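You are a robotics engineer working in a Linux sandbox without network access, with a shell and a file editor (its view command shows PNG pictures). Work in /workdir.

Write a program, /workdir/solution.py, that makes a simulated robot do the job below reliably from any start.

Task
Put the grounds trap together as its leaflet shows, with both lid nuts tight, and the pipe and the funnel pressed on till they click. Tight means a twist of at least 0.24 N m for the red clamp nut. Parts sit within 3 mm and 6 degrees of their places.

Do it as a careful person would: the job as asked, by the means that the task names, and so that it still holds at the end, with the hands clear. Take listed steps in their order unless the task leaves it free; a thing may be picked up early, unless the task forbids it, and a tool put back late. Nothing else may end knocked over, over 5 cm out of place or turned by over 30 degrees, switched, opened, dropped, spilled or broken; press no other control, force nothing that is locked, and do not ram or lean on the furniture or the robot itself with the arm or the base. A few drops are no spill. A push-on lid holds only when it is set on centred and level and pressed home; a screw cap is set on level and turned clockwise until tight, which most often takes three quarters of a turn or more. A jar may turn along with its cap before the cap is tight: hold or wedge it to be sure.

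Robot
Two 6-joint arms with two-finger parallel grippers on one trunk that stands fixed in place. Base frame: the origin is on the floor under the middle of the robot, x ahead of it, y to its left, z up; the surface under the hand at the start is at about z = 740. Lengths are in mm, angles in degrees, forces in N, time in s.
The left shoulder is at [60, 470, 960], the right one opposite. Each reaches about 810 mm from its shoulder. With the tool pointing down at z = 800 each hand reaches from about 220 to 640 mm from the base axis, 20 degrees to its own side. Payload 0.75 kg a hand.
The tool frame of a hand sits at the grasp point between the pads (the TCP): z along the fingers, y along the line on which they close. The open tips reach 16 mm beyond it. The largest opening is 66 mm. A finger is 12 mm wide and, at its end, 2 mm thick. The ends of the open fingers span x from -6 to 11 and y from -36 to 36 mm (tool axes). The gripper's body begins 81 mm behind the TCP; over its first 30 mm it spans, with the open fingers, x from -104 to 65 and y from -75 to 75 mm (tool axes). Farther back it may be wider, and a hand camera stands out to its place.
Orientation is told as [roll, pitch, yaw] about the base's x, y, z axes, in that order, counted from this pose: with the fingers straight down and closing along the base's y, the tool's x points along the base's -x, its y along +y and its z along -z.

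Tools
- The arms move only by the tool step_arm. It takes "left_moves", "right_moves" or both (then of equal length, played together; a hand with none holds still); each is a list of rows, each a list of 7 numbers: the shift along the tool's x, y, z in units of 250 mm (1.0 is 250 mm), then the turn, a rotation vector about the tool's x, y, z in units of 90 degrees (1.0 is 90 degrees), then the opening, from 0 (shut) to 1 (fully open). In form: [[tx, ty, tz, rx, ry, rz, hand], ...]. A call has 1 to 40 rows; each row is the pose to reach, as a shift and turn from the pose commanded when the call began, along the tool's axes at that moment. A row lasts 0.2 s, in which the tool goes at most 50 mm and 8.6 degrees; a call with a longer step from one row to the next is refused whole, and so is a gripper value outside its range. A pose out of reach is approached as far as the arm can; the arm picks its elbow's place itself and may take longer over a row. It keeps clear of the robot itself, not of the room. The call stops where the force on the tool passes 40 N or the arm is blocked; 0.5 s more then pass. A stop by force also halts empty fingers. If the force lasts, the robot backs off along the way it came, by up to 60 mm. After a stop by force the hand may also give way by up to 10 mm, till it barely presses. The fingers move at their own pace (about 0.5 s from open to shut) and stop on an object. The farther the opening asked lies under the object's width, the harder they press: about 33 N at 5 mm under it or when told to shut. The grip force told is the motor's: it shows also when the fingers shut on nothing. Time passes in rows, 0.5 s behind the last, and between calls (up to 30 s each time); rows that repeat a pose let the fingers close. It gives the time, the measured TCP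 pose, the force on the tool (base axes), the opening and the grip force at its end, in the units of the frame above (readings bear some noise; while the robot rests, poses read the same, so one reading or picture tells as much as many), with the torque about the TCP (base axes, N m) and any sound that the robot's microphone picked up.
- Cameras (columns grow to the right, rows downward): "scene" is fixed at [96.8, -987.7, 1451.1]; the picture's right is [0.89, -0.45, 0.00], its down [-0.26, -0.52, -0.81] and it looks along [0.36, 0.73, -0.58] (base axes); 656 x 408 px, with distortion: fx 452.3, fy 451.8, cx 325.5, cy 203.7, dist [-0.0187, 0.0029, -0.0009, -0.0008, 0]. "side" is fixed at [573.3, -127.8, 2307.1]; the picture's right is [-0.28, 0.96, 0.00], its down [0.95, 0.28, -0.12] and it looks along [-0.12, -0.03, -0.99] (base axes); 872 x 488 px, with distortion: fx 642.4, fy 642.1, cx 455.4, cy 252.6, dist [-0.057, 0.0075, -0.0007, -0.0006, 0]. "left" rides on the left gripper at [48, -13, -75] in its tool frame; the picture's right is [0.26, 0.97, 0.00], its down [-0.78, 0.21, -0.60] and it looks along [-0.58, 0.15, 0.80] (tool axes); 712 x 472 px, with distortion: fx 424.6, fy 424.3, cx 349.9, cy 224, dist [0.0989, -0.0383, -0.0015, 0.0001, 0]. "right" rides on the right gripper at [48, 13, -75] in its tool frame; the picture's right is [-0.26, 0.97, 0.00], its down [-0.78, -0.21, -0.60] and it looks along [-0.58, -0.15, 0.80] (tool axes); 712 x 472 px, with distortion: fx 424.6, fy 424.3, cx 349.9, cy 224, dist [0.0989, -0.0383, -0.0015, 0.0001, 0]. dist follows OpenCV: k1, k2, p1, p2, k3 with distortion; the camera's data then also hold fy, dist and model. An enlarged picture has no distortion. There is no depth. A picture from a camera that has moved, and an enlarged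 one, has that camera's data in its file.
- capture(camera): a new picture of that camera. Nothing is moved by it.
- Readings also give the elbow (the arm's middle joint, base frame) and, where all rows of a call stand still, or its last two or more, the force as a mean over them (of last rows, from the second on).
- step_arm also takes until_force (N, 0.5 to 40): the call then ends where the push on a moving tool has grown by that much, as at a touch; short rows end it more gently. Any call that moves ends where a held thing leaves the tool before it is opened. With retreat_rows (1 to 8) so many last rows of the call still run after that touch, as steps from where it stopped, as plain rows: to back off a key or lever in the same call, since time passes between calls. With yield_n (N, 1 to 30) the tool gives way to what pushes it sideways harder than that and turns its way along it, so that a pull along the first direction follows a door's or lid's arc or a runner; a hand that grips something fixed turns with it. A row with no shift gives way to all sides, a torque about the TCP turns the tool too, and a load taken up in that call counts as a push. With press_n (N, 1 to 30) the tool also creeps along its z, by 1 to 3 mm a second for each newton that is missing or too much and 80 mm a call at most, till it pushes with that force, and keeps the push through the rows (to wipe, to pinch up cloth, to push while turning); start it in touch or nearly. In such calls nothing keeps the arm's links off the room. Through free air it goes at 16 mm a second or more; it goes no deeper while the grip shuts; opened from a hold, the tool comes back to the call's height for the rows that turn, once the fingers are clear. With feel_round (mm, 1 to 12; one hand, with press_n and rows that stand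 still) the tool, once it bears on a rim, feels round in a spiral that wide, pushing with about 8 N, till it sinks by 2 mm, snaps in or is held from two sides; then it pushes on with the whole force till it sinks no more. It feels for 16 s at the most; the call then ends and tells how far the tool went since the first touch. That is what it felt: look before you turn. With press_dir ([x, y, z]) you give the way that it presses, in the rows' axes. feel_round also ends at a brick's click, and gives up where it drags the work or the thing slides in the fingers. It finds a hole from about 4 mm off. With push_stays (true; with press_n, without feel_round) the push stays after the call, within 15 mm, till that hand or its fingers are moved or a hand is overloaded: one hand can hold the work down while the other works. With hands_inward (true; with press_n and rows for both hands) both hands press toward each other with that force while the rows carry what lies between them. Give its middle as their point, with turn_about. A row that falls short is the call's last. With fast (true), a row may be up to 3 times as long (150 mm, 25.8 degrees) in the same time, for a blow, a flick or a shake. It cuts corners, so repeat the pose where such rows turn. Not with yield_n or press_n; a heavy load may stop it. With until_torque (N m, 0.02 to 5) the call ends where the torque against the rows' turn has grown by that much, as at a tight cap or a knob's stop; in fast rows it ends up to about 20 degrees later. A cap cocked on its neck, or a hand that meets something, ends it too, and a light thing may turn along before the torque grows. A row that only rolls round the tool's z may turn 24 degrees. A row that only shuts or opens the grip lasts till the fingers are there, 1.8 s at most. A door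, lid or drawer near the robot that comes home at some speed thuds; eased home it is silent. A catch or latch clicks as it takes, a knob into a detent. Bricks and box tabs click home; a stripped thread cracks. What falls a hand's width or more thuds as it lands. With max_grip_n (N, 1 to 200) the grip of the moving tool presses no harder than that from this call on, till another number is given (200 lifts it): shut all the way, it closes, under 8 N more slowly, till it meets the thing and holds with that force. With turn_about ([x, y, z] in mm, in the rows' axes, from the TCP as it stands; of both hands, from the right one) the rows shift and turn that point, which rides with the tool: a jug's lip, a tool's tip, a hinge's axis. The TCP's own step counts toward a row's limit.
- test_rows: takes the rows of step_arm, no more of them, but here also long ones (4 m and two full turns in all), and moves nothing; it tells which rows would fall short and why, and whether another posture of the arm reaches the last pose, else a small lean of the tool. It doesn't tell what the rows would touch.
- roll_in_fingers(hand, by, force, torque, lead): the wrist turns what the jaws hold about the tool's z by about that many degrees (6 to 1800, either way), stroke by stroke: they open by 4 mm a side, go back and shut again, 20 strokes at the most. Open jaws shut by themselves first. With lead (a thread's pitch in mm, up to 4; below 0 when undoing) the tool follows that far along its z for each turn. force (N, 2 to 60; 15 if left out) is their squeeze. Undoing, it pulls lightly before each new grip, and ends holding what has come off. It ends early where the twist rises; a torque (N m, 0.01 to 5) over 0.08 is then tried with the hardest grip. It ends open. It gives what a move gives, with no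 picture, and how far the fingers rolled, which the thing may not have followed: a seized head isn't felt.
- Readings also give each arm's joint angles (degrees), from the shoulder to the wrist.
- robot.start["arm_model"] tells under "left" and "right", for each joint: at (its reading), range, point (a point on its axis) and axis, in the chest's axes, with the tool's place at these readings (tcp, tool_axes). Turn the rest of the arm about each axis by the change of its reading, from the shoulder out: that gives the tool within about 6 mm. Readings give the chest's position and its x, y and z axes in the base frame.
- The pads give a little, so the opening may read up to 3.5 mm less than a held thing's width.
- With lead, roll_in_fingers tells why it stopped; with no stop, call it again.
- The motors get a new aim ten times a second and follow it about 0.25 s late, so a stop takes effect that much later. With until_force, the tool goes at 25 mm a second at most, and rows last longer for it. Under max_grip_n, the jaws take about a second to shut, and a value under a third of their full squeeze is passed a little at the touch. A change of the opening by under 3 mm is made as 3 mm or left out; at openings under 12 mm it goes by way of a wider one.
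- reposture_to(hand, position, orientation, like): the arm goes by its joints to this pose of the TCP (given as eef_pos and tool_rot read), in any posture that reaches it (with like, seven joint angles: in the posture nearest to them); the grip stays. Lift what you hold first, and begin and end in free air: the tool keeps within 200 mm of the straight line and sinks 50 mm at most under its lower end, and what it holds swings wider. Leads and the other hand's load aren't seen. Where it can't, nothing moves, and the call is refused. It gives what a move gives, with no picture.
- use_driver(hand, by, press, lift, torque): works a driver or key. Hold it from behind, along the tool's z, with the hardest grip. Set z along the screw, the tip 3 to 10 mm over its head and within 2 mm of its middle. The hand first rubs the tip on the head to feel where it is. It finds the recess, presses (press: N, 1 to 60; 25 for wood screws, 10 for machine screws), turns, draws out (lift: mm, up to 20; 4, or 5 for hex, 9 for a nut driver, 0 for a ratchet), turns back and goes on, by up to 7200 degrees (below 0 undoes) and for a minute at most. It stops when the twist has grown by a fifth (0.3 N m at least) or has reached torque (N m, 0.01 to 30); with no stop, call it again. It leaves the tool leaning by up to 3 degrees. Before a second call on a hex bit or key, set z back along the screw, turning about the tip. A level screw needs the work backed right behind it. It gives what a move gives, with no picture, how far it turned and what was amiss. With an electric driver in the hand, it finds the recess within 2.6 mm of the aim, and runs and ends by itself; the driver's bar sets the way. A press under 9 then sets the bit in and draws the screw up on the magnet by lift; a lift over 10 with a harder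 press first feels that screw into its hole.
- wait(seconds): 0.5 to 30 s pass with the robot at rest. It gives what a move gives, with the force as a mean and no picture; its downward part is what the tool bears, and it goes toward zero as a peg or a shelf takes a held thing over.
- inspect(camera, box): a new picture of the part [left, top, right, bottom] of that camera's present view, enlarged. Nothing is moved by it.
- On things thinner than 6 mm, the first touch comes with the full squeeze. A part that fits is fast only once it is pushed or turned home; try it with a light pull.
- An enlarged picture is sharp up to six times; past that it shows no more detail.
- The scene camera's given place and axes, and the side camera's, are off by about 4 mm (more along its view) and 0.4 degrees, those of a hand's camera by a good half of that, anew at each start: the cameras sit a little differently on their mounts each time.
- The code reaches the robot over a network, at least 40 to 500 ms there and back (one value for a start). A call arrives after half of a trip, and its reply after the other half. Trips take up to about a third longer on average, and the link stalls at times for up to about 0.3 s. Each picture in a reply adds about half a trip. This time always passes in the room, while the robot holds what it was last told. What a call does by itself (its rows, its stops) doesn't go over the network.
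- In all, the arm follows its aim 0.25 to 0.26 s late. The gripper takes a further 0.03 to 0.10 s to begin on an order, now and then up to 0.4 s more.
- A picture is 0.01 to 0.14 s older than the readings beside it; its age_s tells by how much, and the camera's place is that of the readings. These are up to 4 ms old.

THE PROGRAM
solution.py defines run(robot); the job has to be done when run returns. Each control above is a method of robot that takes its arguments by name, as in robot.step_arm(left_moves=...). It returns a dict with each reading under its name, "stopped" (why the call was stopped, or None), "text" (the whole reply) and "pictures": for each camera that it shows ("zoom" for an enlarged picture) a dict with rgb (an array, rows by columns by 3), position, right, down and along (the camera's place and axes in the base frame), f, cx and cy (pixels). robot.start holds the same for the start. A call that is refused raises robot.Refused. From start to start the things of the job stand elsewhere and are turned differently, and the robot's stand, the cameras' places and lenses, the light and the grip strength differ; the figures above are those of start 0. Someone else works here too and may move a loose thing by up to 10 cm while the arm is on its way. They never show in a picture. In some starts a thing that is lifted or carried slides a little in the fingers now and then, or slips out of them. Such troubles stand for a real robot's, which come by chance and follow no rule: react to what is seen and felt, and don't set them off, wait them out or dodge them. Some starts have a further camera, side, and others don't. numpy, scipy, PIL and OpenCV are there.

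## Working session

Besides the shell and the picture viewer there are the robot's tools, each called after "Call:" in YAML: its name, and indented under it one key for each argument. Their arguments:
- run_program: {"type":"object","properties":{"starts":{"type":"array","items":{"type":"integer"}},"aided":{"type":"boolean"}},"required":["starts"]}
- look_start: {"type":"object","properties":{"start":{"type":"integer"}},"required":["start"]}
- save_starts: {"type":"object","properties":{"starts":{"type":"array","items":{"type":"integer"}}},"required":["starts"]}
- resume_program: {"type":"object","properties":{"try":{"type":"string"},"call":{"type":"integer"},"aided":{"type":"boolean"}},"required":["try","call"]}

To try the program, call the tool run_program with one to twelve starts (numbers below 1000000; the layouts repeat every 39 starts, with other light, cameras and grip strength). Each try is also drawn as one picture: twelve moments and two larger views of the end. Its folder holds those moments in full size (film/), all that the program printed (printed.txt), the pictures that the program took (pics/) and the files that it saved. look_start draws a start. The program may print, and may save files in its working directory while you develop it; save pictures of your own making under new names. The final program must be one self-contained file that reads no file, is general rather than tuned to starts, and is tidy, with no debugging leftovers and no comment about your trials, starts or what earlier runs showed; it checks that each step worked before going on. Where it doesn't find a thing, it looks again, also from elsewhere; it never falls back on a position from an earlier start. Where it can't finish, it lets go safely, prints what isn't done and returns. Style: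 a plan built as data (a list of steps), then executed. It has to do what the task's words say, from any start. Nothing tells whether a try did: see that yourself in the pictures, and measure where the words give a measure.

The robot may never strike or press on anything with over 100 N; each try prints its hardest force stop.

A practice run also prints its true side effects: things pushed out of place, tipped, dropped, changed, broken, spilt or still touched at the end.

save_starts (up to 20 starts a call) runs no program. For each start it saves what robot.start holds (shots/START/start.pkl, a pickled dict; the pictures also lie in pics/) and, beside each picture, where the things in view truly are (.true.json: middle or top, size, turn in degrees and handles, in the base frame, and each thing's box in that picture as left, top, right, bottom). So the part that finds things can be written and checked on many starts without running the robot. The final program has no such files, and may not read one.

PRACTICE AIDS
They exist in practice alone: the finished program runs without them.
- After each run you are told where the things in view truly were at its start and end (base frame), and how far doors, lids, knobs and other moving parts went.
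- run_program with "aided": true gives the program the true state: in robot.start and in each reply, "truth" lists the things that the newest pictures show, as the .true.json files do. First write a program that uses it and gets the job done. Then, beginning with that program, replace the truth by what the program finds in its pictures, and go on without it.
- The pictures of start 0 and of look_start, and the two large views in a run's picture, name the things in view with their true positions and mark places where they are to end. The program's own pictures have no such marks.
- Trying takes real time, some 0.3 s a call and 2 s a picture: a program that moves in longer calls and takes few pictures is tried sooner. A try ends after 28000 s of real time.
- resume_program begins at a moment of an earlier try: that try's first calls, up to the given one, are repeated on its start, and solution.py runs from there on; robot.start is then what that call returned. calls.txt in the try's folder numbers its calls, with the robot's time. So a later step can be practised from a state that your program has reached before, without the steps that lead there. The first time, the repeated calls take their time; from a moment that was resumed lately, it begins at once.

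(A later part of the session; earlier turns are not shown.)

```bash
cd /workdir; cat src/f_kin.py src/g_arm.py
```

```text
# ----------------------------------------------------------------------------------------------
# Kinematics: waist, shoulder, elbow, forearm roll, wrist pitch, wrist roll
# ----------------------------------------------------------------------------------------------

class Linkage:
    """One arm's geometry; the left arm's mirrored joints are counted like the right arm's."""

    JOINTS = [0, 1, 3, 4, 5, 6]

    def __init__(self, model, chest):
        points = np.array(model['point'], float)
        side = np.sign(model['axis'][0][2])
        self.signs = np.array([side, 1, 1, side, 1, side])
        self.low, self.high = np.sort(np.array(model['range'])[self.JOINTS] * self.signs[:, None], 1).T
        self.shoulder = points[1] + np.round(chest, -1)
        upper = points[3] - points[1]
        self.upper, self.fore = norm(upper), norm(points[5] - points[3])
        self.hand = norm(np.array(model['tcp']) - points[5])
        at = self.angles(model['at'])
        ahead = upper @ rot(Z * at[0])[:, 0]
        self.crook = np.degrees(np.arctan2(ahead, upper[2])) - at[1]

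    def angles(self, readings):
        return np.array(readings, float)[self.JOINTS] * self.signs

    def chain(self, q):
        """Each joint's axis and a point on it, and the tool's pose."""
        waist = rot(Z * q[0])
        elbow = self.shoulder + self.upper * (waist @ rot(Y * (q[1] + self.crook)))[:, 2]
        forearm = waist @ rot(Y * (q[1] + q[2])) @ rot(Z * q[3])
        wrist = elbow + self.fore * forearm[:, 2]
        tool = forearm @ rot(Y * q[4]) @ rot(Z * q[5])
        axes = np.array([Z, waist[:, 1], waist[:, 1], forearm[:, 2], forearm[:, 1], tool[:, 2]])
        points = np.array([self.shoulder, self.shoulder, elbow, wrist, wrist, wrist])
        return axes, points, pose(wrist + self.hand * tool[:, 2], tool)

    def forward(self, q):
        return self.chain(q)[2]

    def jacobian(self, q):
        """The TCP's shift and the tool's turn (base axes) for a degree in each joint."""
        axes, points, T = self.chain(q)
        return np.c_[np.radians(np.cross(axes, T[:3, 3] - points)), axes].T

    def loads(self, q):
        """The share of its greatest load by gravity that each joint bears."""
        upper, fore, roll, pitch = np.radians([q[..., 1] + self.crook, q[..., 1] + q[..., 2], q[..., 3], q[..., 4]])
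        hand = np.cos(pitch) * np.sin(fore) + np.sin(pitch) * np.cos(roll) * np.cos(fore)
        elbow = np.sin(fore) + 0.2 * hand
        wrist = np.sin(pitch) * np.cos(fore) + np.cos(pitch) * np.cos(roll) * np.sin(fore)
        return np.stack([0 * fore, 0.6 * np.sin(upper) + 0.4 * elbow, elbow,
                         np.sin(pitch) * np.sin(roll) * np.sin(fore), wrist, 0 * fore], -1)

    def inverse(self, T):
        """Joint angles (elbow up, wrist bent down) of one pose or many, and the reach to spare."""
        R = T[..., :3, :3]
        wrist = T[..., :3, 3] - self.hand * R[..., 2] - self.shoulder
        out, span = np.hypot(wrist[..., 0], wrist[..., 1]), np.linalg.norm(wrist, axis=-1)
        waist = np.arctan2(wrist[..., 1], wrist[..., 0])
        bend = np.arccos(np.clip((span ** 2 - self.upper ** 2 - self.fore ** 2) / (2 * self.upper * self.fore), -1, 1))
        upper = np.arctan2(out, wrist[..., 2]) - np.arctan2(self.fore * np.sin(bend), self.upper + self.fore * np.cos(bend))
        c, s, cf, sf = np.cos(waist), np.sin(waist), np.cos(upper + bend), np.sin(upper + bend)
        forearm = np.stack([np.stack([c * cf, s * cf, -sf], -1), np.stack([-s, c, 0 * c], -1),
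                            np.stack([c * sf, s * sf, cf], -1)], -2)
        M = forearm @ R
        crook = np.radians(self.crook)
        q = np.stack([waist, upper - crook, bend + crook, np.arctan2(M[..., 1, 2], M[..., 0, 2]),
                      np.arccos(np.clip(M[..., 2, 2], -1, 1)), np.arctan2(M[..., 2, 1], -M[..., 2, 0])], -1)
        return np.degrees(q), self.upper + self.fore - span


# ----------------------------------------------------------------------------------------------
# An arm: where its hand truly is, and how to bring it to a pose in spite of its soft joints
# ----------------------------------------------------------------------------------------------

OPEN = 66.0


class Trouble(Exception):
    """Something didn't go as planned; the step may be tried again."""


class Missing(Trouble):
    """A part isn't where it was believed to be."""

    def __init__(self, part, why='is not where it was'):
        super().__init__(f'the {part.name} {why}')
        self.part = part


def finger_shape(opening):
    """The outline of both fingers in the tool's axes."""
    shape = Shape((-1, 0, 0))
    for side in (-1, 1):
        y = side * opening / 2
        shape.line((-20.6, y + side * 5.5, -40), (-0.7, y, 15), 20, side * Y)
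        shape.line((-0.7, y, 15), (9.5, y, 15), 6, -Z)
        shape.line((9.0, y + side * 2.4, 15), (18.1, y + side * 21.8, -30), 16, -Z)
    return shape


def corners_of(low, high):
    return np.array(list(itertools.product(*zip(low, high))), float)


def finger_hulls(opening):
    """Corners of convex pieces that cover the fingers, in the tool's axes."""
    blade = [(-0.7, 0, 15), (9.5, 0, 15), (9, 2.4, 15), (-26, 7, -55), (22.1, 30.4, -50), (30, 0, -52), (-26, 30, -55)]
    root = [(x, y, z) for x, z in ((34, -55), (30, -49), (-26, -55), (-26, -72), (30, -66)) for y in (1, 23, 45)]
    return [(np.array(corners, float) + Y * opening / 2) * (1, side, 1) for side in (-1, 1) for corners in (blade, root)]


def body_hulls(side):
    """The same for the gripper's rail, its camera, the bracket opposite, and the wrist."""
    return [corners_of((-30, -77, -111), (35, 77, -75)), corners_of((25, -13 * side - 18, -111), (68, -13 * side + 18, -62)),
            corners_of((-106, -26, -150), (-30, 26, -81)), corners_of((-45, -50, -235), (45, 50, -111))]


def scatter(hull, spacing):
    """Points on the lines between a hull's corners, about so far apart."""
    points = np.vstack([np.linspace(a, b, int(norm(a - b) / spacing) + 2) for a, b in itertools.combinations(hull, 2)])
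    outer = np.abs(points @ ConvexHull(hull).equations[:, :3].T + ConvexHull(hull).equations[:, 3]).min(1) < 0.5
    points = np.vstack([hull, points[outer]])
    return points[np.unique(np.floor(points / spacing), axis=0, return_index=True)[1]]


class Friction:
    """How far each joint comes to rest from its aim, by its load and the way it last went."""

    def __init__(self):
        self.terms = np.array([[0, 0, 0.25, 0], [0, 1, 0.75, 0.6], [0, 0, 0.45, 0],
                               [0, 0, 0.25, 0], [0, 0, 0.25, 0], [0, 0, 0.25, 0]], float)
        self.P = np.tile(np.diag([0.3, 0.5, 0.1, 0.15]) ** 2, (6, 1, 1))

    @staticmethod
    def _features(loads, way):
        return np.stack([1 + 0 * loads, loads, -way + 0 * loads, -way * np.abs(loads)], -1)

    def offset(self, loads, way):
        return (self.terms * self._features(loads, way)).sum(-1)

    def learn(self, loads, way, error):
        features = self._features(loads, way) * np.abs(way)[:, None]
        self.P[:, 0, 0] += 0.06 ** 2
        spread = np.einsum('jab,jb->ja', self.P, features)
        gain = spread / ((spread * features).sum(1) + 0.16 ** 2)[:, None]
        self.terms += gain * np.clip(error, -1, 1)[:, None]
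        self.P -= gain[:, :, None] * spread[:, None]


class Arm:
    """One arm. Joint angles q are as the motors read; poses are where the fingers truly are."""

    ERRORS = [2.2] * 6 + [0, 0.6, 0.6, 0.25, 0.25, 0] + [0.8] * 3 + [0.25] * 3 + [1.2] * 3 + [0.12] * 3
    WOBBLE = [0.45] * 3 + [0.09] * 3
    STIFFNESS = np.array([2.5, 4.5, 5.5, 1.1, 2.8, 0.3])  # N m for a degree

    def __init__(self, robot, name, beliefs):
        start = robot.start
        self.robot, self.name, self.beliefs = robot, name, beliefs
        self.links, self.friction = Linkage(start['arm_model'][name], start['chest position']), Friction()
        self.side = np.sign(self.links.shoulder[1])
        self.errors, self.wobble = Numbers(beliefs, self.ERRORS), Numbers(beliefs, self.WOBBLE)
        self.q = self.links.angles(start[name + '_joint angles'])
        self.read(start)
        self.commanded, self.in_step = self.links.forward(self.q), False
        self.asked, self.held, self.other, self.sounds = OPEN, None, None, ''
        self.parked = np.array([20 * self.side, -30, 90, 0, 110, 0])
        self.lens = Lens(start['pictures'][name], np.eye(4))
        self.told_mount = inv(self.links.forward(self.q)) @ camera_pose(start['pictures'][name])
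        self.mount = self.measure_mount(start['pictures'][name])
        self.finger_points = np.vstack([scatter(hull, 7) for hull in finger_hulls(0)[2:]])
        self.body_points = np.vstack([scatter(hull, 14) for hull in body_hulls(self.side)])

    def measure_mount(self, picture):
        """The camera's pose on the tool, from where it sees its own fingers."""
        beliefs = Beliefs()
        camera, fingers = Body(beliefs), Body(beliefs, finger_shape(self.opening))
        camera.put(self.told_mount, [3.5] * 3 + [0.25] * 3)
        beliefs.lock(View(picture, camera.locate), fingers, ())
        return camera.value

    def read(self, reply):
        """Take over a reply's readings."""
        turn = Rotation.from_euler('xyz', reply[self.name + '_tool_rot'], degrees=True).as_matrix()
        self._moved_to(self.links.angles(reply[self.name + '_joint angles']), 0.04,
                       pose(reply[self.name + '_eef_pos'], turn @ DOWN))
        self.reply, self.opening = reply, reply[self.name + '_opening']
        self.force, self.torque = np.array(reply[self.name + '_force']), np.array(reply[self.name + '_torque'])

    def read_picture(self, picture):
        """Take over the pose that a picture of this arm's camera was made from; the joints creep at rest."""
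        self._moved_to(self.q, 1.0, camera_pose(picture) @ inv(self.told_mount))

    def _moved_to(self, q, spread, T):
        """Joint angles and the tool's pose together are finer than either."""
        miss = np.r_[gap(self.links.forward(q), T)]
        J, weights = self.links.jacobian(q), np.repeat([0.15, 0.05], 3) ** -2.0
        q = q + np.linalg.solve(J.T @ (J * weights[:, None]) + np.eye(6) / spread ** 2, J.T @ (weights * miss))
        keep = np.exp(-np.abs(q - self.q).max() / 20)
        self.q, self.wobble.value = q, self.wobble.value * keep
        self.beliefs.reset(self.wobble, self.wobble.spread * np.sqrt(1 - keep ** 2), keep)

    def _corrections(self):
        offsets, sag, tool, base = self.errors.value.reshape(4, 6)
        return (offsets, sag, pose(tool[:3], rot(tool[3:])),
                shifted(turned(np.eye(4), base[3:], self.links.shoulder), base[:3]))

    def locate(self, q=None):
        """The tool's true pose at joint angles q, and its twist for a change in each belief."""
        q = self.q if q is None else q
        offsets, sag, tool, base = self._corrections()
        loads = self.links.loads(q)
        axes, points, T = self.links.chain(q + offsets + sag * loads)
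        T = shifted(turned(base @ T @ tool, self.wobble.value[3:]), self.wobble.value[:3])
        joints, J = np.c_[np.radians(np.cross(points, axes)), axes].T, self.beliefs.no_twist()
        J[:, self.errors.slot] = np.hstack([joints, joints * loads, twists(T[:3, 3], T[:3, :3]), twists(points[0])])
        J[:, self.wobble.slot] = twists(T[:3, 3])
        return T, J

    def tool(self, q=None):
        return self.locate(q)[0]

    def locate_camera(self, q):
        T, J = self.locate(q)
        return T @ self.mount, J

    def joints_for(self, T):
        """Joint angles for one true pose or many, and the reach to spare (below 0: out of reach)."""
        offsets, sag, tool, base = self._corrections()
        T = np.array(T)
        T[..., :3, 3] -= self.wobble.value[:3]
        T[..., :3, :3] = rot(-self.wobble.value[3:]) @ T[..., :3, :3]
        q, spare = self.links.inverse(inv(base) @ T @ inv(tool))
        q = q - offsets - sag * self.links.loads(q - offsets)
        q[..., 5] = wrap(q[..., 5])
        room = np.minimum(q - self.links.low, self.links.high - q).min(-1) - 5
        room = np.minimum(room, np.minimum(q[..., 4] - 15, 110 - np.abs(q[..., 3])))
        return q, np.minimum(np.minimum(spare - 3, 10 * room), 10 * (q[..., 2] - self.links.crook - 9))

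    def hand_points(self, opening):
        """Points all over the hand, in the tool's axes."""
        finger = self.finger_points + Y * opening / 2
        return np.vstack([finger, finger * (1, -1, 1), self.body_points])

    def balls(self, q):
        """Centres and radii of balls that cover the arm and its hand."""
        _, points, T = self.links.chain(q + self.errors.value[:6])
        hand = [(0, 0, -15), (0, -40, -75), (0, 40, -75), (45, 0, -90), (-70, 0, -115), (0, 0, -150)]
        centres = np.vstack([np.linspace(points[0], points[2], 6), np.linspace(points[2], points[3], 6), apply(T, hand)])
        return centres, np.array([60] * 7 + [50] * 5 + [45, 55, 55, 40, 50, 60], float)

    def call(self, control, **arguments):
        reply = control(**arguments)
        self.sounds += str(reply.get('heard', ''))
        for arm in (self, self.other):
            arm.read(reply)

    def command(self, poses, **options):
        """One call, with a row for each pose; gives the robot's reason if it stopped."""
        path, steps = [self.commanded, *poses], inv(self.commanded) @ np.array(poses)
        rows = [np.r_[step[:3, 3] / 250, rotvec(step) / 90, self.asked / OPEN].tolist() for step in steps]
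        self.call(self.robot.step_arm, **{self.name + '_moves': rows}, **options)
        stopped = self.reply['stopped'] or ('out of reach' if 'out of reach' in self.reply['text'] else None)
        self.commanded = path[-1]
        if stopped or 'press_n' in options:
            self.commanded = self._on_line(path) if stopped and 'line' in stopped else self.links.forward(self.q)
            self.in_step = False
        if self.held and self.asked == 0 and self.opening < self.held.width - 7:
            part, self.held = self.held, None
            part.rest(part.locate()[0], 0)
            raise Missing(part, 'slipped out of the fingers')
        return stopped

    def send(self, aims, **options):
        """Command the aims (joint angles), a row or more for each."""
        poses = [self.commanded]
        for aim in aims:
            last, T = poses[-1], self.links.forward(aim)
            shift, turn = gap(last, T)
            count = int(max(norm(shift) / 48, norm(turn) / 8.3)) + 1
            poses += [between(last, T, (k + 1) / count) for k in range(count)]
        while len(poses) > 1:
            some = list(itertools.takewhile(lambda T: norm(gap(poses[0], T)[1]) < 170, poses[1:41]))
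            stopped = self.command(some, **options)
            if stopped:
                return stopped
            poses = poses[len(some):]
        return None

    def _on_line(self, poses):
        """The pose along a commanded path that lies nearest to the measured one."""
        here = self.links.forward(self.q)[:3, 3]
        options = [between(a, b, share) for a, b in zip(poses, poses[1:]) for share in np.linspace(0, 1, 5)]
        return min(options, key=lambda T: norm(T[:3, 3] - here))

    def resync(self):
        """In free air, make the robot's commanded pose known again after a stop."""
        if not self.in_step:
            T = self.links.forward(self.q - self.friction.offset(self.links.loads(self.q), 0))
            angles = Rotation.from_matrix(T[:3, :3] @ DOWN).as_euler('xyz', degrees=True)
            self.call(self.robot.reposture_to, hand=self.name, position=T[:3, 3].tolist(),
                      orientation=angles.tolist(), like=list(self.reply[self.name + '_joint angles']))
            self.commanded, self.in_step = T, True

    def strain(self, q, force):
        """How far the aims have to lie beyond joint angles q for the TCP to exert a force."""
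        return np.degrees(np.asarray(force) @ self.links.jacobian(q)[:3]) / 1000 / self.STIFFNESS

    def follow(self, path, free=True, forces=None, **options):
        """Lead the joints along a path of readings. In free air, they end at ease and teach their friction."""
        aims, last, way = [], self.q, np.zeros(6)
        for q in path:
            moves = np.abs(q - last) > 0.06
            way, last = np.where(moves, np.sign(q - last), way), np.where(moves, q, last)
            aims.append(q - self.friction.offset(self.links.loads(q), way))
        if forces is not None:
            aims = [aim + self.strain(q, force) for aim, q, force in zip(aims, path, forces)]
        loads = self.links.loads(path[-1])
        ease = [path[-1] - self.friction.offset(loads, 0)] * free
        stopped = self.send(aims + [aims[-1]] * 2 + ease, **options)
        if free and not stopped and np.abs(self.q - path[-1]).max() > 4:
            self.in_step, stopped = False, 'it did not follow'
        if free and not stopped:
            self.friction.learn(loads, way, self.q - path[-1])
        return stopped

    def path_to(self, goal, step):
        """Joint angles along the straight way of the tool to a pose, about step mm apart."""
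        here = self.tool()
        shift, turn = gap(here, goal)
        count = int(max(norm(shift), 5 * norm(turn)) / step) + 1
        path, spare = self.joints_for([between(here, goal, (k + 1) / count) for k in range(count)])
        if spare.min() < -25 or np.abs(np.diff(np.vstack([self.q, path]), axis=0)).max() > 60:
            raise Trouble(f'the {self.name} arm cannot reach that far')
        return path

    def move(self, goal, step=20, tolerance=np.inf, points=((0, 0, 0),)):
        """Go straight to a pose through free air, and correct till points of the tool are within tolerance."""
        for tries in range(8):
            stopped = self.follow(self.path_to(goal, step))
            if stopped:
                raise Trouble(f'the {self.name} arm was stopped: {stopped}')
            misses = (apply(goal, points) - apply(self.tool(), points)) * (1, 1, 0.4)
            if np.linalg.norm(misses, axis=1).max() < tolerance * (1 + tries / 6):
                break

    def feel(self, goal, step, force):
        """Go straight toward a pose till something pushes back; tells whether anything did."""
        return bool(self.follow(self.path_to(goal, step), free=False, until_force=force))

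    def push(self, limit, give):
        """Push straight down, harder and harder, till something snaps or the tool has sunk by give."""
        start, height, exerted, self.sounds = self.q, self.tool()[2, 3], np.zeros(3), ''
        way = np.sign(self.strain(start, -Z).round(2))
        for wanted in (*range(8, limit, 4), limit, limit):
            exerted += np.clip(self.force - Z * wanted, -8, 8) * (0.5, 0.5, 0.8)
            aim = start + self.strain(start, exerted) - self.friction.offset(self.links.loads(start), way)
            if self.send([aim] * 2) or 'snap' in self.sounds or height - self.tool()[2, 3] > give:
                break
        self.ease()
        return 'snap' in self.sounds

    def stay(self, rows=2, **options):
        """Hold the commanded pose for some rows."""
        return self.command([self.commanded] * rows, **options)

    def ease(self):
        """Stop pushing, and stay put."""
        self.send([self.q - self.friction.offset(self.links.loads(self.q), 0)])

    def grip(self, opening):
        self.asked = float(np.clip(opening, 0, OPEN))
        self.stay()
```

```bash
cd /workdir; cat src/h_cell.py src/i_find.py
```

```text
# ----------------------------------------------------------------------------------------------
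# The cell: the parts and where they go, what is in the way, and looking
# ----------------------------------------------------------------------------------------------

FAR = 40.0
BENCH = (-290.0, -740.0), (412.0, 272.0)  # the free part of the bench, seen from the white baffle in its rack


def spins(count):
    return [flat(0, 0, 0, 360 * k / count) for k in range(count)]


def grips_at(height, leans, across=(0,)):
    """Tool poses on a part's axis: leaning about the line of closing, which is turned from the part's y."""
    return [pose(Z * height, rot(Z * yaw) @ rot(Y * lean) @ DOWN) for yaw in across for lean in leans]


class Part(Body):
    """A part of the kit.

    seats: its poses in the tank's frame once fitted; entry: how far above that it begins to engage.
    grips: tool poses in its own frame; width: its size between the fingers; turns: the turns that leave it the same.
    stands: the ways it can rest on the table; tint: how much redder and yellower than the table it is, if at all.
    """

    def __init__(self, beliefs, name, shape, seat=(0, 0, 0), top=0.0, grips=(), turns=1, width=0.0, tint=None):
        super().__init__(beliefs, shape)
        self.name, self.seats, self.entry, self.tint = name, [pose(seat)], top - seat[2], tint
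        self.grips, self.turns, self.stands = np.array(grips), np.array(spins(turns)), [pose()]
        self.width, self.opening = width, min(width + 20, OPEN)
        self.low, self.high = shape.bounds()
        self.middle = np.array([0, 0, self.high[2] / 2])
        self.points = np.vstack([shape.edges(np.array([0, 0, 1e4]))[:, :3], self.middle])
        self.known = self.fitted = False

    def rest(self, T, doubt, turn=None):
        """Believe the part to lie at T, give or take so many mm and degrees."""
        lean = 2 if 'baffle' in self.name else 0.2
        self.put(T, [doubt, doubt, 0.3, lean, lean, doubt / 2 if turn is None else turn], pivot=self.middle)
        self.known = True

    def centre(self):
        return apply(self.T, self.middle)

    def corners(self, T=None):
        return apply(self.T if T is None else T, corners_of(self.low, self.high))

    def layings(self, step):
        """The different poses in which it can rest at the origin, about step degrees apart."""
        poses = []
        for stand in self.stands:
            period = 360 / len(self.turns) if abs(stand[2, 2]) > 0.99 else 360
            poses += [flat(0, 0, 0, yaw) @ stand for yaw in np.arange(0, period, step)]
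        return poses


class Ghost:
    """A shape at some pose: a fixture, or a part where it might be."""

    def __init__(self, shape, T):
        self.shape, self.T = shape, T
        self.low, self.high = shape.bounds()

    def refresh(self):
        pass


def fixture(T, xs, ys, zs):
    shape = Shape()
    shape.box(xs, ys, zs)
    return Ghost(shape, T)


def kit(beliefs):
    leans, flip = (0, -10, 10, -20, 20, -30, 30), pose(Z * 70, rot(X * 180))
    pipe_grips = grips_at(56, leans[:3]) + grips_at(42, (-45, 45)) + grips_at(35, (-90, 90))
    pipe = Part(beliefs, 'standpipe', pipe_shape(), (SPIGOT_X, 0, SPIGOT_FOOT), SPIGOT_TOP,
                pipe_grips + [flip @ grip for grip in pipe_grips[:5]], 24, 39)
    pipe.seats.append(pipe.seats[0] @ flip)
    pipe.stands += [flip, pose((-35, 0, 19.5), rot(Y * 90))]
    parts = [
        Part(beliefs, 'tank', tank_shape()),
        Part(beliefs, 'lid', lid_shape(), (0, 0, RIM), STUD_TOP, grips_at(29, leans, (0, 180)), 1, 13),
        Part(beliefs, 'basket', basket_shape(), (BASKET_X, 0, LEDGE), RIM, grips_at(71, leans), 2, 12, (-0.17, 0))]
    for name, tint in (('orange baffle', (0.19, 0.35)), ('white baffle', None)):
        parts.append(Part(beliefs, name, baffle_shape(tint is None), (SLOT_X[name], 0, FLOOR), RIM,
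                          grips_at(109, leans, (90,)), 2, 12, tint))
        parts[-1].stands = [pose(Z * RACK_FLOOR)]
    parts.append(Part(beliefs, 'funnel', funnel_shape(), (INLET_X, 0, LID_TOP), RIM + INLET_TOP,
                      grips_at(48, leans[:5]), 24, 56, (-0.17, -0.35)))
    for name, x in (('first nut', -STUD_X), ('second nut', STUD_X)):
        parts.append(Part(beliefs, name, nut_shape(), (x, 0, LID_TOP), STUD_TOP, grips_at(17.5, leans[:5]), 24, 33, (0.27, 0.16)))
    return {part.name: part for part in parts + [pipe]}


class Cell:
    """The robot, the parts and the fixtures, as far as they are known."""

    def __init__(self, robot):
        self.robot, self.beliefs = robot, Beliefs()
        self.arms = {name: Arm(robot, name, self.beliefs) for name in ('left', 'right')}
        for arm, other in itertools.permutations(self.arms.values()):
            arm.other = other
        self.parts = kit(self.beliefs)
        self.tank, self.lid, self.bench = self.parts['tank'], self.parts['lid'], None
        self.fixtures = [fixture(np.eye(4), (-300, 176), (-620, 620), (785, 836))]
        self.cameras, self.lenses = {}, {}
        for name, picture in robot.start['pictures'].items():
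            self.lenses[name] = Lens(picture, np.eye(4))
            if name not in self.arms:
                self.cameras[name] = Body(self.beliefs)
                self.cameras[name].put(camera_pose(picture), [4.5] * 3 + [0.4] * 3)

    def known(self):
        parts = [part for part in self.parts.values() if part.known]
        for part in parts:
            part.refresh()
        return parts

    def screens(self):
        """What may hide a part from a camera."""
        return self.known() + self.fixtures[:2]

    def solids(self, *without):
        """What stands in the way, but for parts in a hand."""
        held = [arm.held for arm in self.arms.values()]
        return [body for body in self.known() + self.fixtures if body not in (*without, *held)]

    def set_bench(self, T):
        """Place the bench, the rack that is screwed to it, and the room taken by the leaflet's stand."""
        self.bench = T
        self.fixtures[1:] = [fixture(T, (-62, 62), (-25, 81), (0, 32)), fixture(T, (130, 400), (-760, -220), (0, 200)),
                             fixture(T, (190, 400), (-760, -220), (0, 280))]

    def on_bench(self, points, margin=15):
        """Whether points lie over the free part of the bench."""
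        local = apply(inv(self.bench), points)[..., :2]
        return ((local > np.add(BENCH[0], margin)) & (local < np.subtract(BENCH[1], margin))).all(-1)

    def seat(self, part, seat):
        """A part's pose once it is fitted."""
        base = self.lid if part.name == 'funnel' and self.lid.fitted else self.tank
        base.refresh()
        return base.T @ inv(base.seats[0]) @ seat

    @staticmethod
    def clearance(points, solids, table=True):
        """For each cloud of points, its distance from the solids and the table, up to FAR."""
        room = np.minimum(points[..., 2] - TABLE + 5, FAR) if table else np.full(points.shape[:-1], FAR)
        for body in solids:
            corners = apply(body.T, corners_of(body.low, body.high))
            near = points[..., 2] < corners[:, 2].max() + FAR
            some = points[near]
            near[near] = ((some > corners.min(0) - FAR) & (some < corners.max(0) + FAR)).all(-1)
            if near.any():
                room[near] = np.minimum(room[near], body.shape.distances(apply(inv(body.T), points[near])))
        return room.min(-1)

    def hand_clearance(self, arm, poses, opening, solids, load=None):
        """The clearance of a hand, and of the part in it, at each of the poses."""
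        points = arm.hand_points(opening)
        if load:
            points = np.vstack([points, apply(load.value, load.points)])
        poses = np.reshape(poses, (-1, 4, 4))
        return self.clearance(points @ poses[:, :3, :3].transpose(0, 2, 1) + poses[:, None, :3, 3], solids)

    def arm_clearance(self, arm, q, other_q=None):
        """The distance between the two arms, with their loads."""
        sides = []
        for one, at in ((arm, q), (arm.other, arm.other.q if other_q is None else other_q)):
            centres, radii = one.balls(at)
            if one.held:
                load = apply(one.tool(at) @ one.held.value, one.held.points[::8])
                centres, radii = np.vstack([centres, load]), np.r_[radii, np.full(len(load), 15)]
            sides.append((centres, radii))
        (a, r), (b, s) = sides
        return float((np.linalg.norm(a[:, None] - b, axis=2) - r[:, None] - s).min())

    def raised(self, arm, q, height):
        """Joint angles with the hand raised to a height, and drawn in as far as that needs."""
        T = arm.tool(q)
        if T[2, 3] >= height:
            return q
        inward = unit((arm.links.shoulder - T[:3, 3]) * (1, 1, 0))
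        options, spare = arm.joints_for([shifted(T, Z * (height - T[2, 3]) + inward * k) for k in range(0, 160, 10)])
        return options[np.argmax(spare > 0)] if spare.max() > 0 else q

    def route(self, arm, goal):
        """A clear way for the joints to goal, or None."""
        solids, opening, best = self.solids(), arm.opening, (0.35, None)
        ends = self.hand_clearance(arm, [arm.tool(), arm.tool(goal)], opening, solids, arm.held)
        for height in (0, 860, 900, 940, 980, 1030, 1080, 1100):
            stops = [arm.q, self.raised(arm, arm.q, height), self.raised(arm, goal, height), goal]
            if height == 1100:
                stops[2:2] = [np.r_[q[0], arm.parked[1:5], q[5]] for q in stops[1:3]]
            path = [goal]
            for a, b in reversed(list(zip(stops, stops[1:]))):
                count = int(np.ceil(max(np.abs(b - a)[:3].sum() / 4.5, np.abs(b - a).sum() / 8)))
                path = list(np.linspace(a, b, count, endpoint=False)) + path
            poses = np.array([arm.tool(q) for q in path])
            fars = np.linalg.norm(poses[:, None, :3, 3] - poses[[0, -1], :3, 3], axis=2)
            needed = np.minimum((ends - 0.2 * np.abs(ends) + np.maximum(fars - 50, 0) / 4).min(1), 28)
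            short = needed - self.hand_clearance(arm, poses, opening, solids, arm.held)
            share = 1 - (short / np.maximum(needed, 3)).max()
            if share > best[0] and all(self.arm_clearance(arm, q) > 15 for q in path[1:]):
                best = share, path[1:] or path
                if share >= 1:
                    break
        return best[1]

    def travel(self, arm, goal):
        """Take an arm to joint angles by a clear way; the other arm makes room if it has to."""
        arm.resync()
        path = self.route(arm, goal)
        if path is None and goal is not arm.parked:
            self.park(arm.other)
            path = self.route(arm, goal)
        if path is None:
            raise Trouble(f'no clear way for the {arm.name} arm')
        stopped = arm.follow(path)
        if stopped:
            raise Trouble(f'the {arm.name} arm was stopped: {stopped}')

    def park(self, arm):
        if np.abs(arm.q - arm.parked).max() > 5:
            self.travel(arm, arm.parked)

    def locator(self, camera):
        arm = self.arms.get(camera)
        return partial(arm.locate_camera, arm.q) if arm else self.cameras[camera].locate

    def picture(self, camera, around):
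        """A new picture, enlarged about some points if that is worth it."""
        lens, share = self.lenses[camera], 1.0
        lens.T, size = self.locator(camera)()[0], np.array([lens.width, lens.height])
        if around is not None:
            pixels = np.clip(lens.project(around), 0, size)
            share = max((np.ptp(pixels, axis=0) / size).max() * 1.1, 1 / 6)
        if share < 0.8:
            corner = np.clip((pixels.min(0) + pixels.max(0) - share * size) / 2, 0, (1 - share) * size)
            box = [int(edge) for edge in (*corner, *(corner + share * size))]
            picture = self.robot.inspect(camera=camera, box=box)['pictures']['zoom']
        else:
            picture = self.robot.capture(camera=camera)['pictures'][camera]
        if camera in self.arms:
            self.arms[camera].read_picture(picture)
        return picture

    def views(self, cameras, around=None):
        """New views from the cameras, with the robot blanked out."""
        pictures = {camera: self.picture(camera, around) for camera in cameras}
        return [self.blanked(View(picture, self.locator(camera)), camera) for camera, picture in pictures.items()]

    def blanked(self, view, camera):
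        for arm in self.arms.values():
            T, J = arm.locate()
            G = self.beliefs.relative(J, view.locate()[1], T[:3, 3])[:3]
            doubt, scale = np.sqrt(np.trace(G @ self.beliefs.P @ G.T)), view.f[0] / norm(T[:3, 3] - view.eye())
            for hull in finger_hulls(arm.opening) + body_hulls(arm.side) * (arm.name != camera):
                view.blank(apply(T, hull), 2 + (doubt + 0.4) * scale)
            if arm.name != camera:
                centres, radii = arm.balls(arm.q)
                for k in (*range(5), *range(6, 11)):
                    corners = np.vstack([np.eye(3), -np.eye(3)]) * radii[k]
                    view.blank(np.vstack([centres[k] + corners, centres[k + 1] + corners]), doubt * scale)
        return view

    def look(self, cameras, parts, around=None):
        """Correct the beliefs by new pictures; gives the parts that were found."""
        return {part for _, part in self.beliefs.observe(self.views(cameras, around), parts, self.screens())}

    def vantages(self, arm, target, distances, elevations):
        """Joint angles at which the arm's camera faces a target, with room all round."""
        poses = []
        for azimuth, elevation, distance in itertools.product(range(0, 360, 15), elevations, distances):
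            facing = rot(Z * azimuth) @ rot(X * (-90 - elevation))
            poses.append(pose(target - distance * facing[:, 2], facing @ rot(X * -8)) @ inv(arm.mount))
        options, spare = arm.joints_for(poses)
        poses, options = np.array(poses)[spare > 10], options[spare > 10]
        return options[self.hand_clearance(arm, poses, arm.opening, self.solids()) > 30] if len(poses) else options

    def sight(self, arm, q, part):
        """How many mm of a part's edges the arm's camera would see from joint angles q."""
        lens, other = self.lenses[arm.name], arm.other
        lens.T = arm.locate_camera(q)[0]
        trace = Trace(lens, part, self.screens())
        centres, radii = other.balls(other.q)
        hand = apply(other.tool(), other.hand_points(other.opening)[::3])
        centres, radii = np.vstack([centres[:12], hand]) - lens.eye(), np.r_[radii[:12], np.full(len(hand), 12)]
        rays = unit(apply(part.T, trace.points) - lens.eye())
        hidden = ((centres ** 2).sum(1) - (rays @ centres.T) ** 2 < radii ** 2).any(1)
        return float(trace.lengths[~hidden].sum())

    def watch(self, arm, parts, keep_from=(), anew=False):
        """Bring an arm's camera to a good view of parts, clear of where the other arm is to go."""
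        self.known()
        target = parts[0].centre()
        options = self.vantages(arm, target, (300, 380, 460), (30, 45, 60))
        options = [q for q in options if np.abs(q - arm.q).max() > 20] if anew else [arm.q, *options]
        options = [q for q in options if all(self.arm_clearance(arm, q, at) > 30 for at in (None, *keep_from))]
        merits = []
        for q in options:
            sights = [self.sight(arm, q, part) for part in parts]
            distance = max(norm(arm.locate_camera(q)[0][:3, 3] - target), 300)
            merits.append(np.prod(sights) ** (1 / len(parts)) / np.sqrt(distance) * (1 - np.abs(q - arm.q).max() / 1000))
        for k in np.argsort(merits)[::-1][:8]:
            if options[k] is arm.q:
                return
            if self.route(arm, options[k]):
                return self.travel(arm, options[k])
        self.park(arm)


# ----------------------------------------------------------------------------------------------
# Finding parts whose place isn't known
# ----------------------------------------------------------------------------------------------

class Levelled(View):
    """A view redrawn as a plan of the level at some height: what lies there keeps its shape anywhere."""

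    CORNER, SIZE, GRID = np.array([140.0, -800.0]), (340, 780), 2.0

    def __init__(self, view, height):
        self.level = height
        grid = np.stack(np.meshgrid(*map(np.arange, self.SIZE)), -1) * self.GRID + self.CORNER
        pixels = view.project(np.dstack([grid, np.full(grid.shape[:2], height)]))
        rgb = cv2.remap(cv2.GaussianBlur(view.rgb, (0, 0), 0.6), pixels.astype(np.float32), None, cv2.INTER_LINEAR)
        super().__init__({'rgb': rgb, 'f': 250, 'cx': 0, 'cy': 0}, lambda: (view.T, None))
        self.free, self.grain = view.shows(pixels).astype(np.uint8), view.grain

    def project(self, points):
        rays = points - self.eye()
        return ((self.eye() + rays * (self.level - self.eye()[2]) / rays[..., 2:])[..., :2] - self.CORNER) / self.GRID

    def shows(self, pixels):
        return np.ones(pixels.shape[:-1], bool)

    def patches(self, tint, least):
        """The middles of the patches of a colour that cover at least so many square mm."""
        seen = self.tones[self.free > 0]
        colour = self.tones[..., 1:] - np.median(seen[seen[:, 0] >= np.median(seen[:, 0])], axis=0)[1:]
        along = colour @ unit(np.array(tint))
        mask = (along > 0.45 * norm(tint)) & (along > 0.93 * np.linalg.norm(colour, axis=2)) & (self.free > 0)
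        mask = cv2.morphologyEx(mask.astype(np.uint8), cv2.MORPH_CLOSE, np.ones((5, 5), np.uint8))
        _, _, stats, middles = cv2.connectedComponentsWithStats(mask)
        return middles[1:][stats[1:, cv2.CC_STAT_AREA] * self.GRID ** 2 > least] * self.GRID + self.CORNER

    def squares(self, size):
        """The middles of the squares of a grid that the view reaches into."""
        places = np.argwhere(self.free)[::20, ::-1] * self.GRID + self.CORNER
        return np.unique(np.rint(places / size), axis=0) * size


def may_lie(cell, part, T):
    """Whether there is room for a part at T."""
    points = apply(T, (part.points + 9 * part.middle * (0, 0, 1)) * (0.8, 0.8, 0.1))
    others = [other for other in cell.solids(part) if other not in cell.fixtures[1:]]
    return cell.clearance(points, others, table=False) > 0 and (cell.bench is None or cell.on_bench(points, -45).all())


def sightings(cell, view, part, count=4):
    """Poses on the table in which the edges of a part agree best with a view."""
    radius = norm(part.high[:2])
    plan = Levelled(view, TABLE + np.median(part.points[:, 2]) if radius > 50 else TABLE + 20)
    if plan.free.sum() < 500:
        return []
    blur = 2 + int(radius > 50)
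    places = plan.squares(150) if part.tint is None else plan.patches(part.tint, radius ** 2 / 3)
    span, found = int((80 if part.tint is None else 0.6 * radius) / blur / plan.GRID) + 1, []
    for place, laying in itertools.product(places, part.layings(min(700 / radius, 15))):
        T = shifted(laying, (*place, TABLE))
        trace = Trace(plan, Ghost(part.shape, T))
        some = slice(None, None, len(trace.points) // 120 + 1)
        score = plan.sweep(trace.pixels[some], trace.normals[some], trace.lengths[some], span, blur)
        v, u = np.unravel_index(score.argmax(), score.shape)
        found.append((score[v, u], shifted(T, np.array([u - span, v - span, 0]) * blur * plan.GRID)))
    poses = []
    for _, T in sorted(found, key=lambda entry: -entry[0])[:150]:
        fresh = all(norm(apply(T, part.middle) - apply(other, part.middle)) > 12 or abs(T[:3, 2] @ other[:3, 2]) < 0.8
                    for other in poses)
        if len(poses) < count and fresh and may_lie(cell, part, T):
            poses.append(T)
    return poses


def try_poses(cell, view, part, poses, doubt):
    """Believe in that one of the poses which a view bears out best, if any does; gives its lead over the next."""
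    beliefs, results = cell.beliefs, []
    start = beliefs.save()
    for T in poses:
        part.rest(T, doubt, 4)
        match = beliefs.lock(view, part, cell.screens())
        seen = Trace(view, part, cell.screens()).seen
        dbg('  try', part.name, T[:2, 3], '%.0f' % yaw_of(T), 'match %.2f seen %.0f' % (match, seen))
        if match > 0.52 and seen > 4 * norm(part.high[:2]) and may_lie(cell, part, part.T):
            results.append(((match - 0.5) * seen, beliefs.save()))
        beliefs.restore(start)
    results.sort(key=lambda entry: -entry[0])
    part.known = bool(results)
    if results:
        beliefs.restore(results[0][1])
    part.refresh()
    view.refresh()
    return results[0][0] - max([0] + [merit for merit, _ in results[1:]]) if results else 0


def spot(cell, camera, view, part, doubt):
    """Look for a part in a view, and make sure of it in an enlarged one."""
    if not try_poses(cell, view, part, sightings(cell, view, part), doubt):
        return
    half_turn = [part.T @ flat(0, 0, 0, 180)] if len(part.turns) == 1 else []
    if not half_turn:
        view, = cell.views([camera], part.corners())
    part.known = try_poses(cell, view, part, [part.T] + half_turn, doubt) > (12 if half_turn else 5)


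def stations(cell, near):
    """Cameras to search with, one after the other; hand cameras are brought over a part of the bench."""
    targets = [(440, 60), (420, 400), (420, -300), (270, 170), (270, -90), (290, 450), (600, 300), (580, -80), (330, -520)]
    targets = [np.array([x, y, TABLE]) for x, y in targets]
    if near is not None:
        targets = [near] + sorted(targets, key=lambda target: norm(target - near))
    for turn, elevations in enumerate(((75, 85), (50, 60))):
        for target in targets:
            for arm in sorted(cell.arms.values(), key=lambda arm: norm(arm.links.shoulder - target) * (1 - 2 * turn)):
                options = [] if arm.held else cell.vantages(arm, target, (400, 440), elevations)
                options = [q for q in options if arm.tool(q)[2, 3] > TABLE + 220]
                if options:
                    cell.park(arm.other)
                    cell.travel(arm, min(options, key=lambda q: norm((q - arm.parked) * (1, 1, 1, 1, 1, 0.3))))
                    yield arm.name
                    break
        for arm in cell.arms.values():
            cell.park(arm)
        yield from cell.cameras


def find_rack(cell, camera):
    """The white baffle stands in the rack next to the orange one; the two give the bench's frame."""
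    orange, white = cell.parts['orange baffle'], cell.parts['white baffle']
    beside = [flat(*apply(orange.T, X * side * RACK_PITCH)[:2], orange.T[2, 3], yaw_of(orange.T)) for side in (-1, 1)]
    view, = cell.views([camera], np.vstack([white.corners(T) for T in beside]))
    white.known = try_poses(cell, view, white, beside, 3) > 20
    if white.known:
        across = orange.T[:3, 0] * np.sign((orange.centre() - white.centre()) @ orange.T[:3, 0])
        cell.set_bench(flat(*white.T[:2, 3], TABLE, np.degrees(np.arctan2(-across[0], across[1]))))


def search(cell, parts, near=None, doubt=8):
    """Look from one place after the other till all the parts are found."""
    for part in parts:
        part.known = False
    for camera in stations(cell, near):
        view, = cell.views([camera])
        for part in parts:
            if not part.known and part.name != 'white baffle':
                spot(cell, camera, view, part, doubt)
            elif not part.known and cell.parts['orange baffle'].known:
                find_rack(cell, camera)
        if all(part.known for part in parts):
            return
    raise Trouble('could not find the ' + ', the '.join(part.name for part in parts if not part.known))
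```

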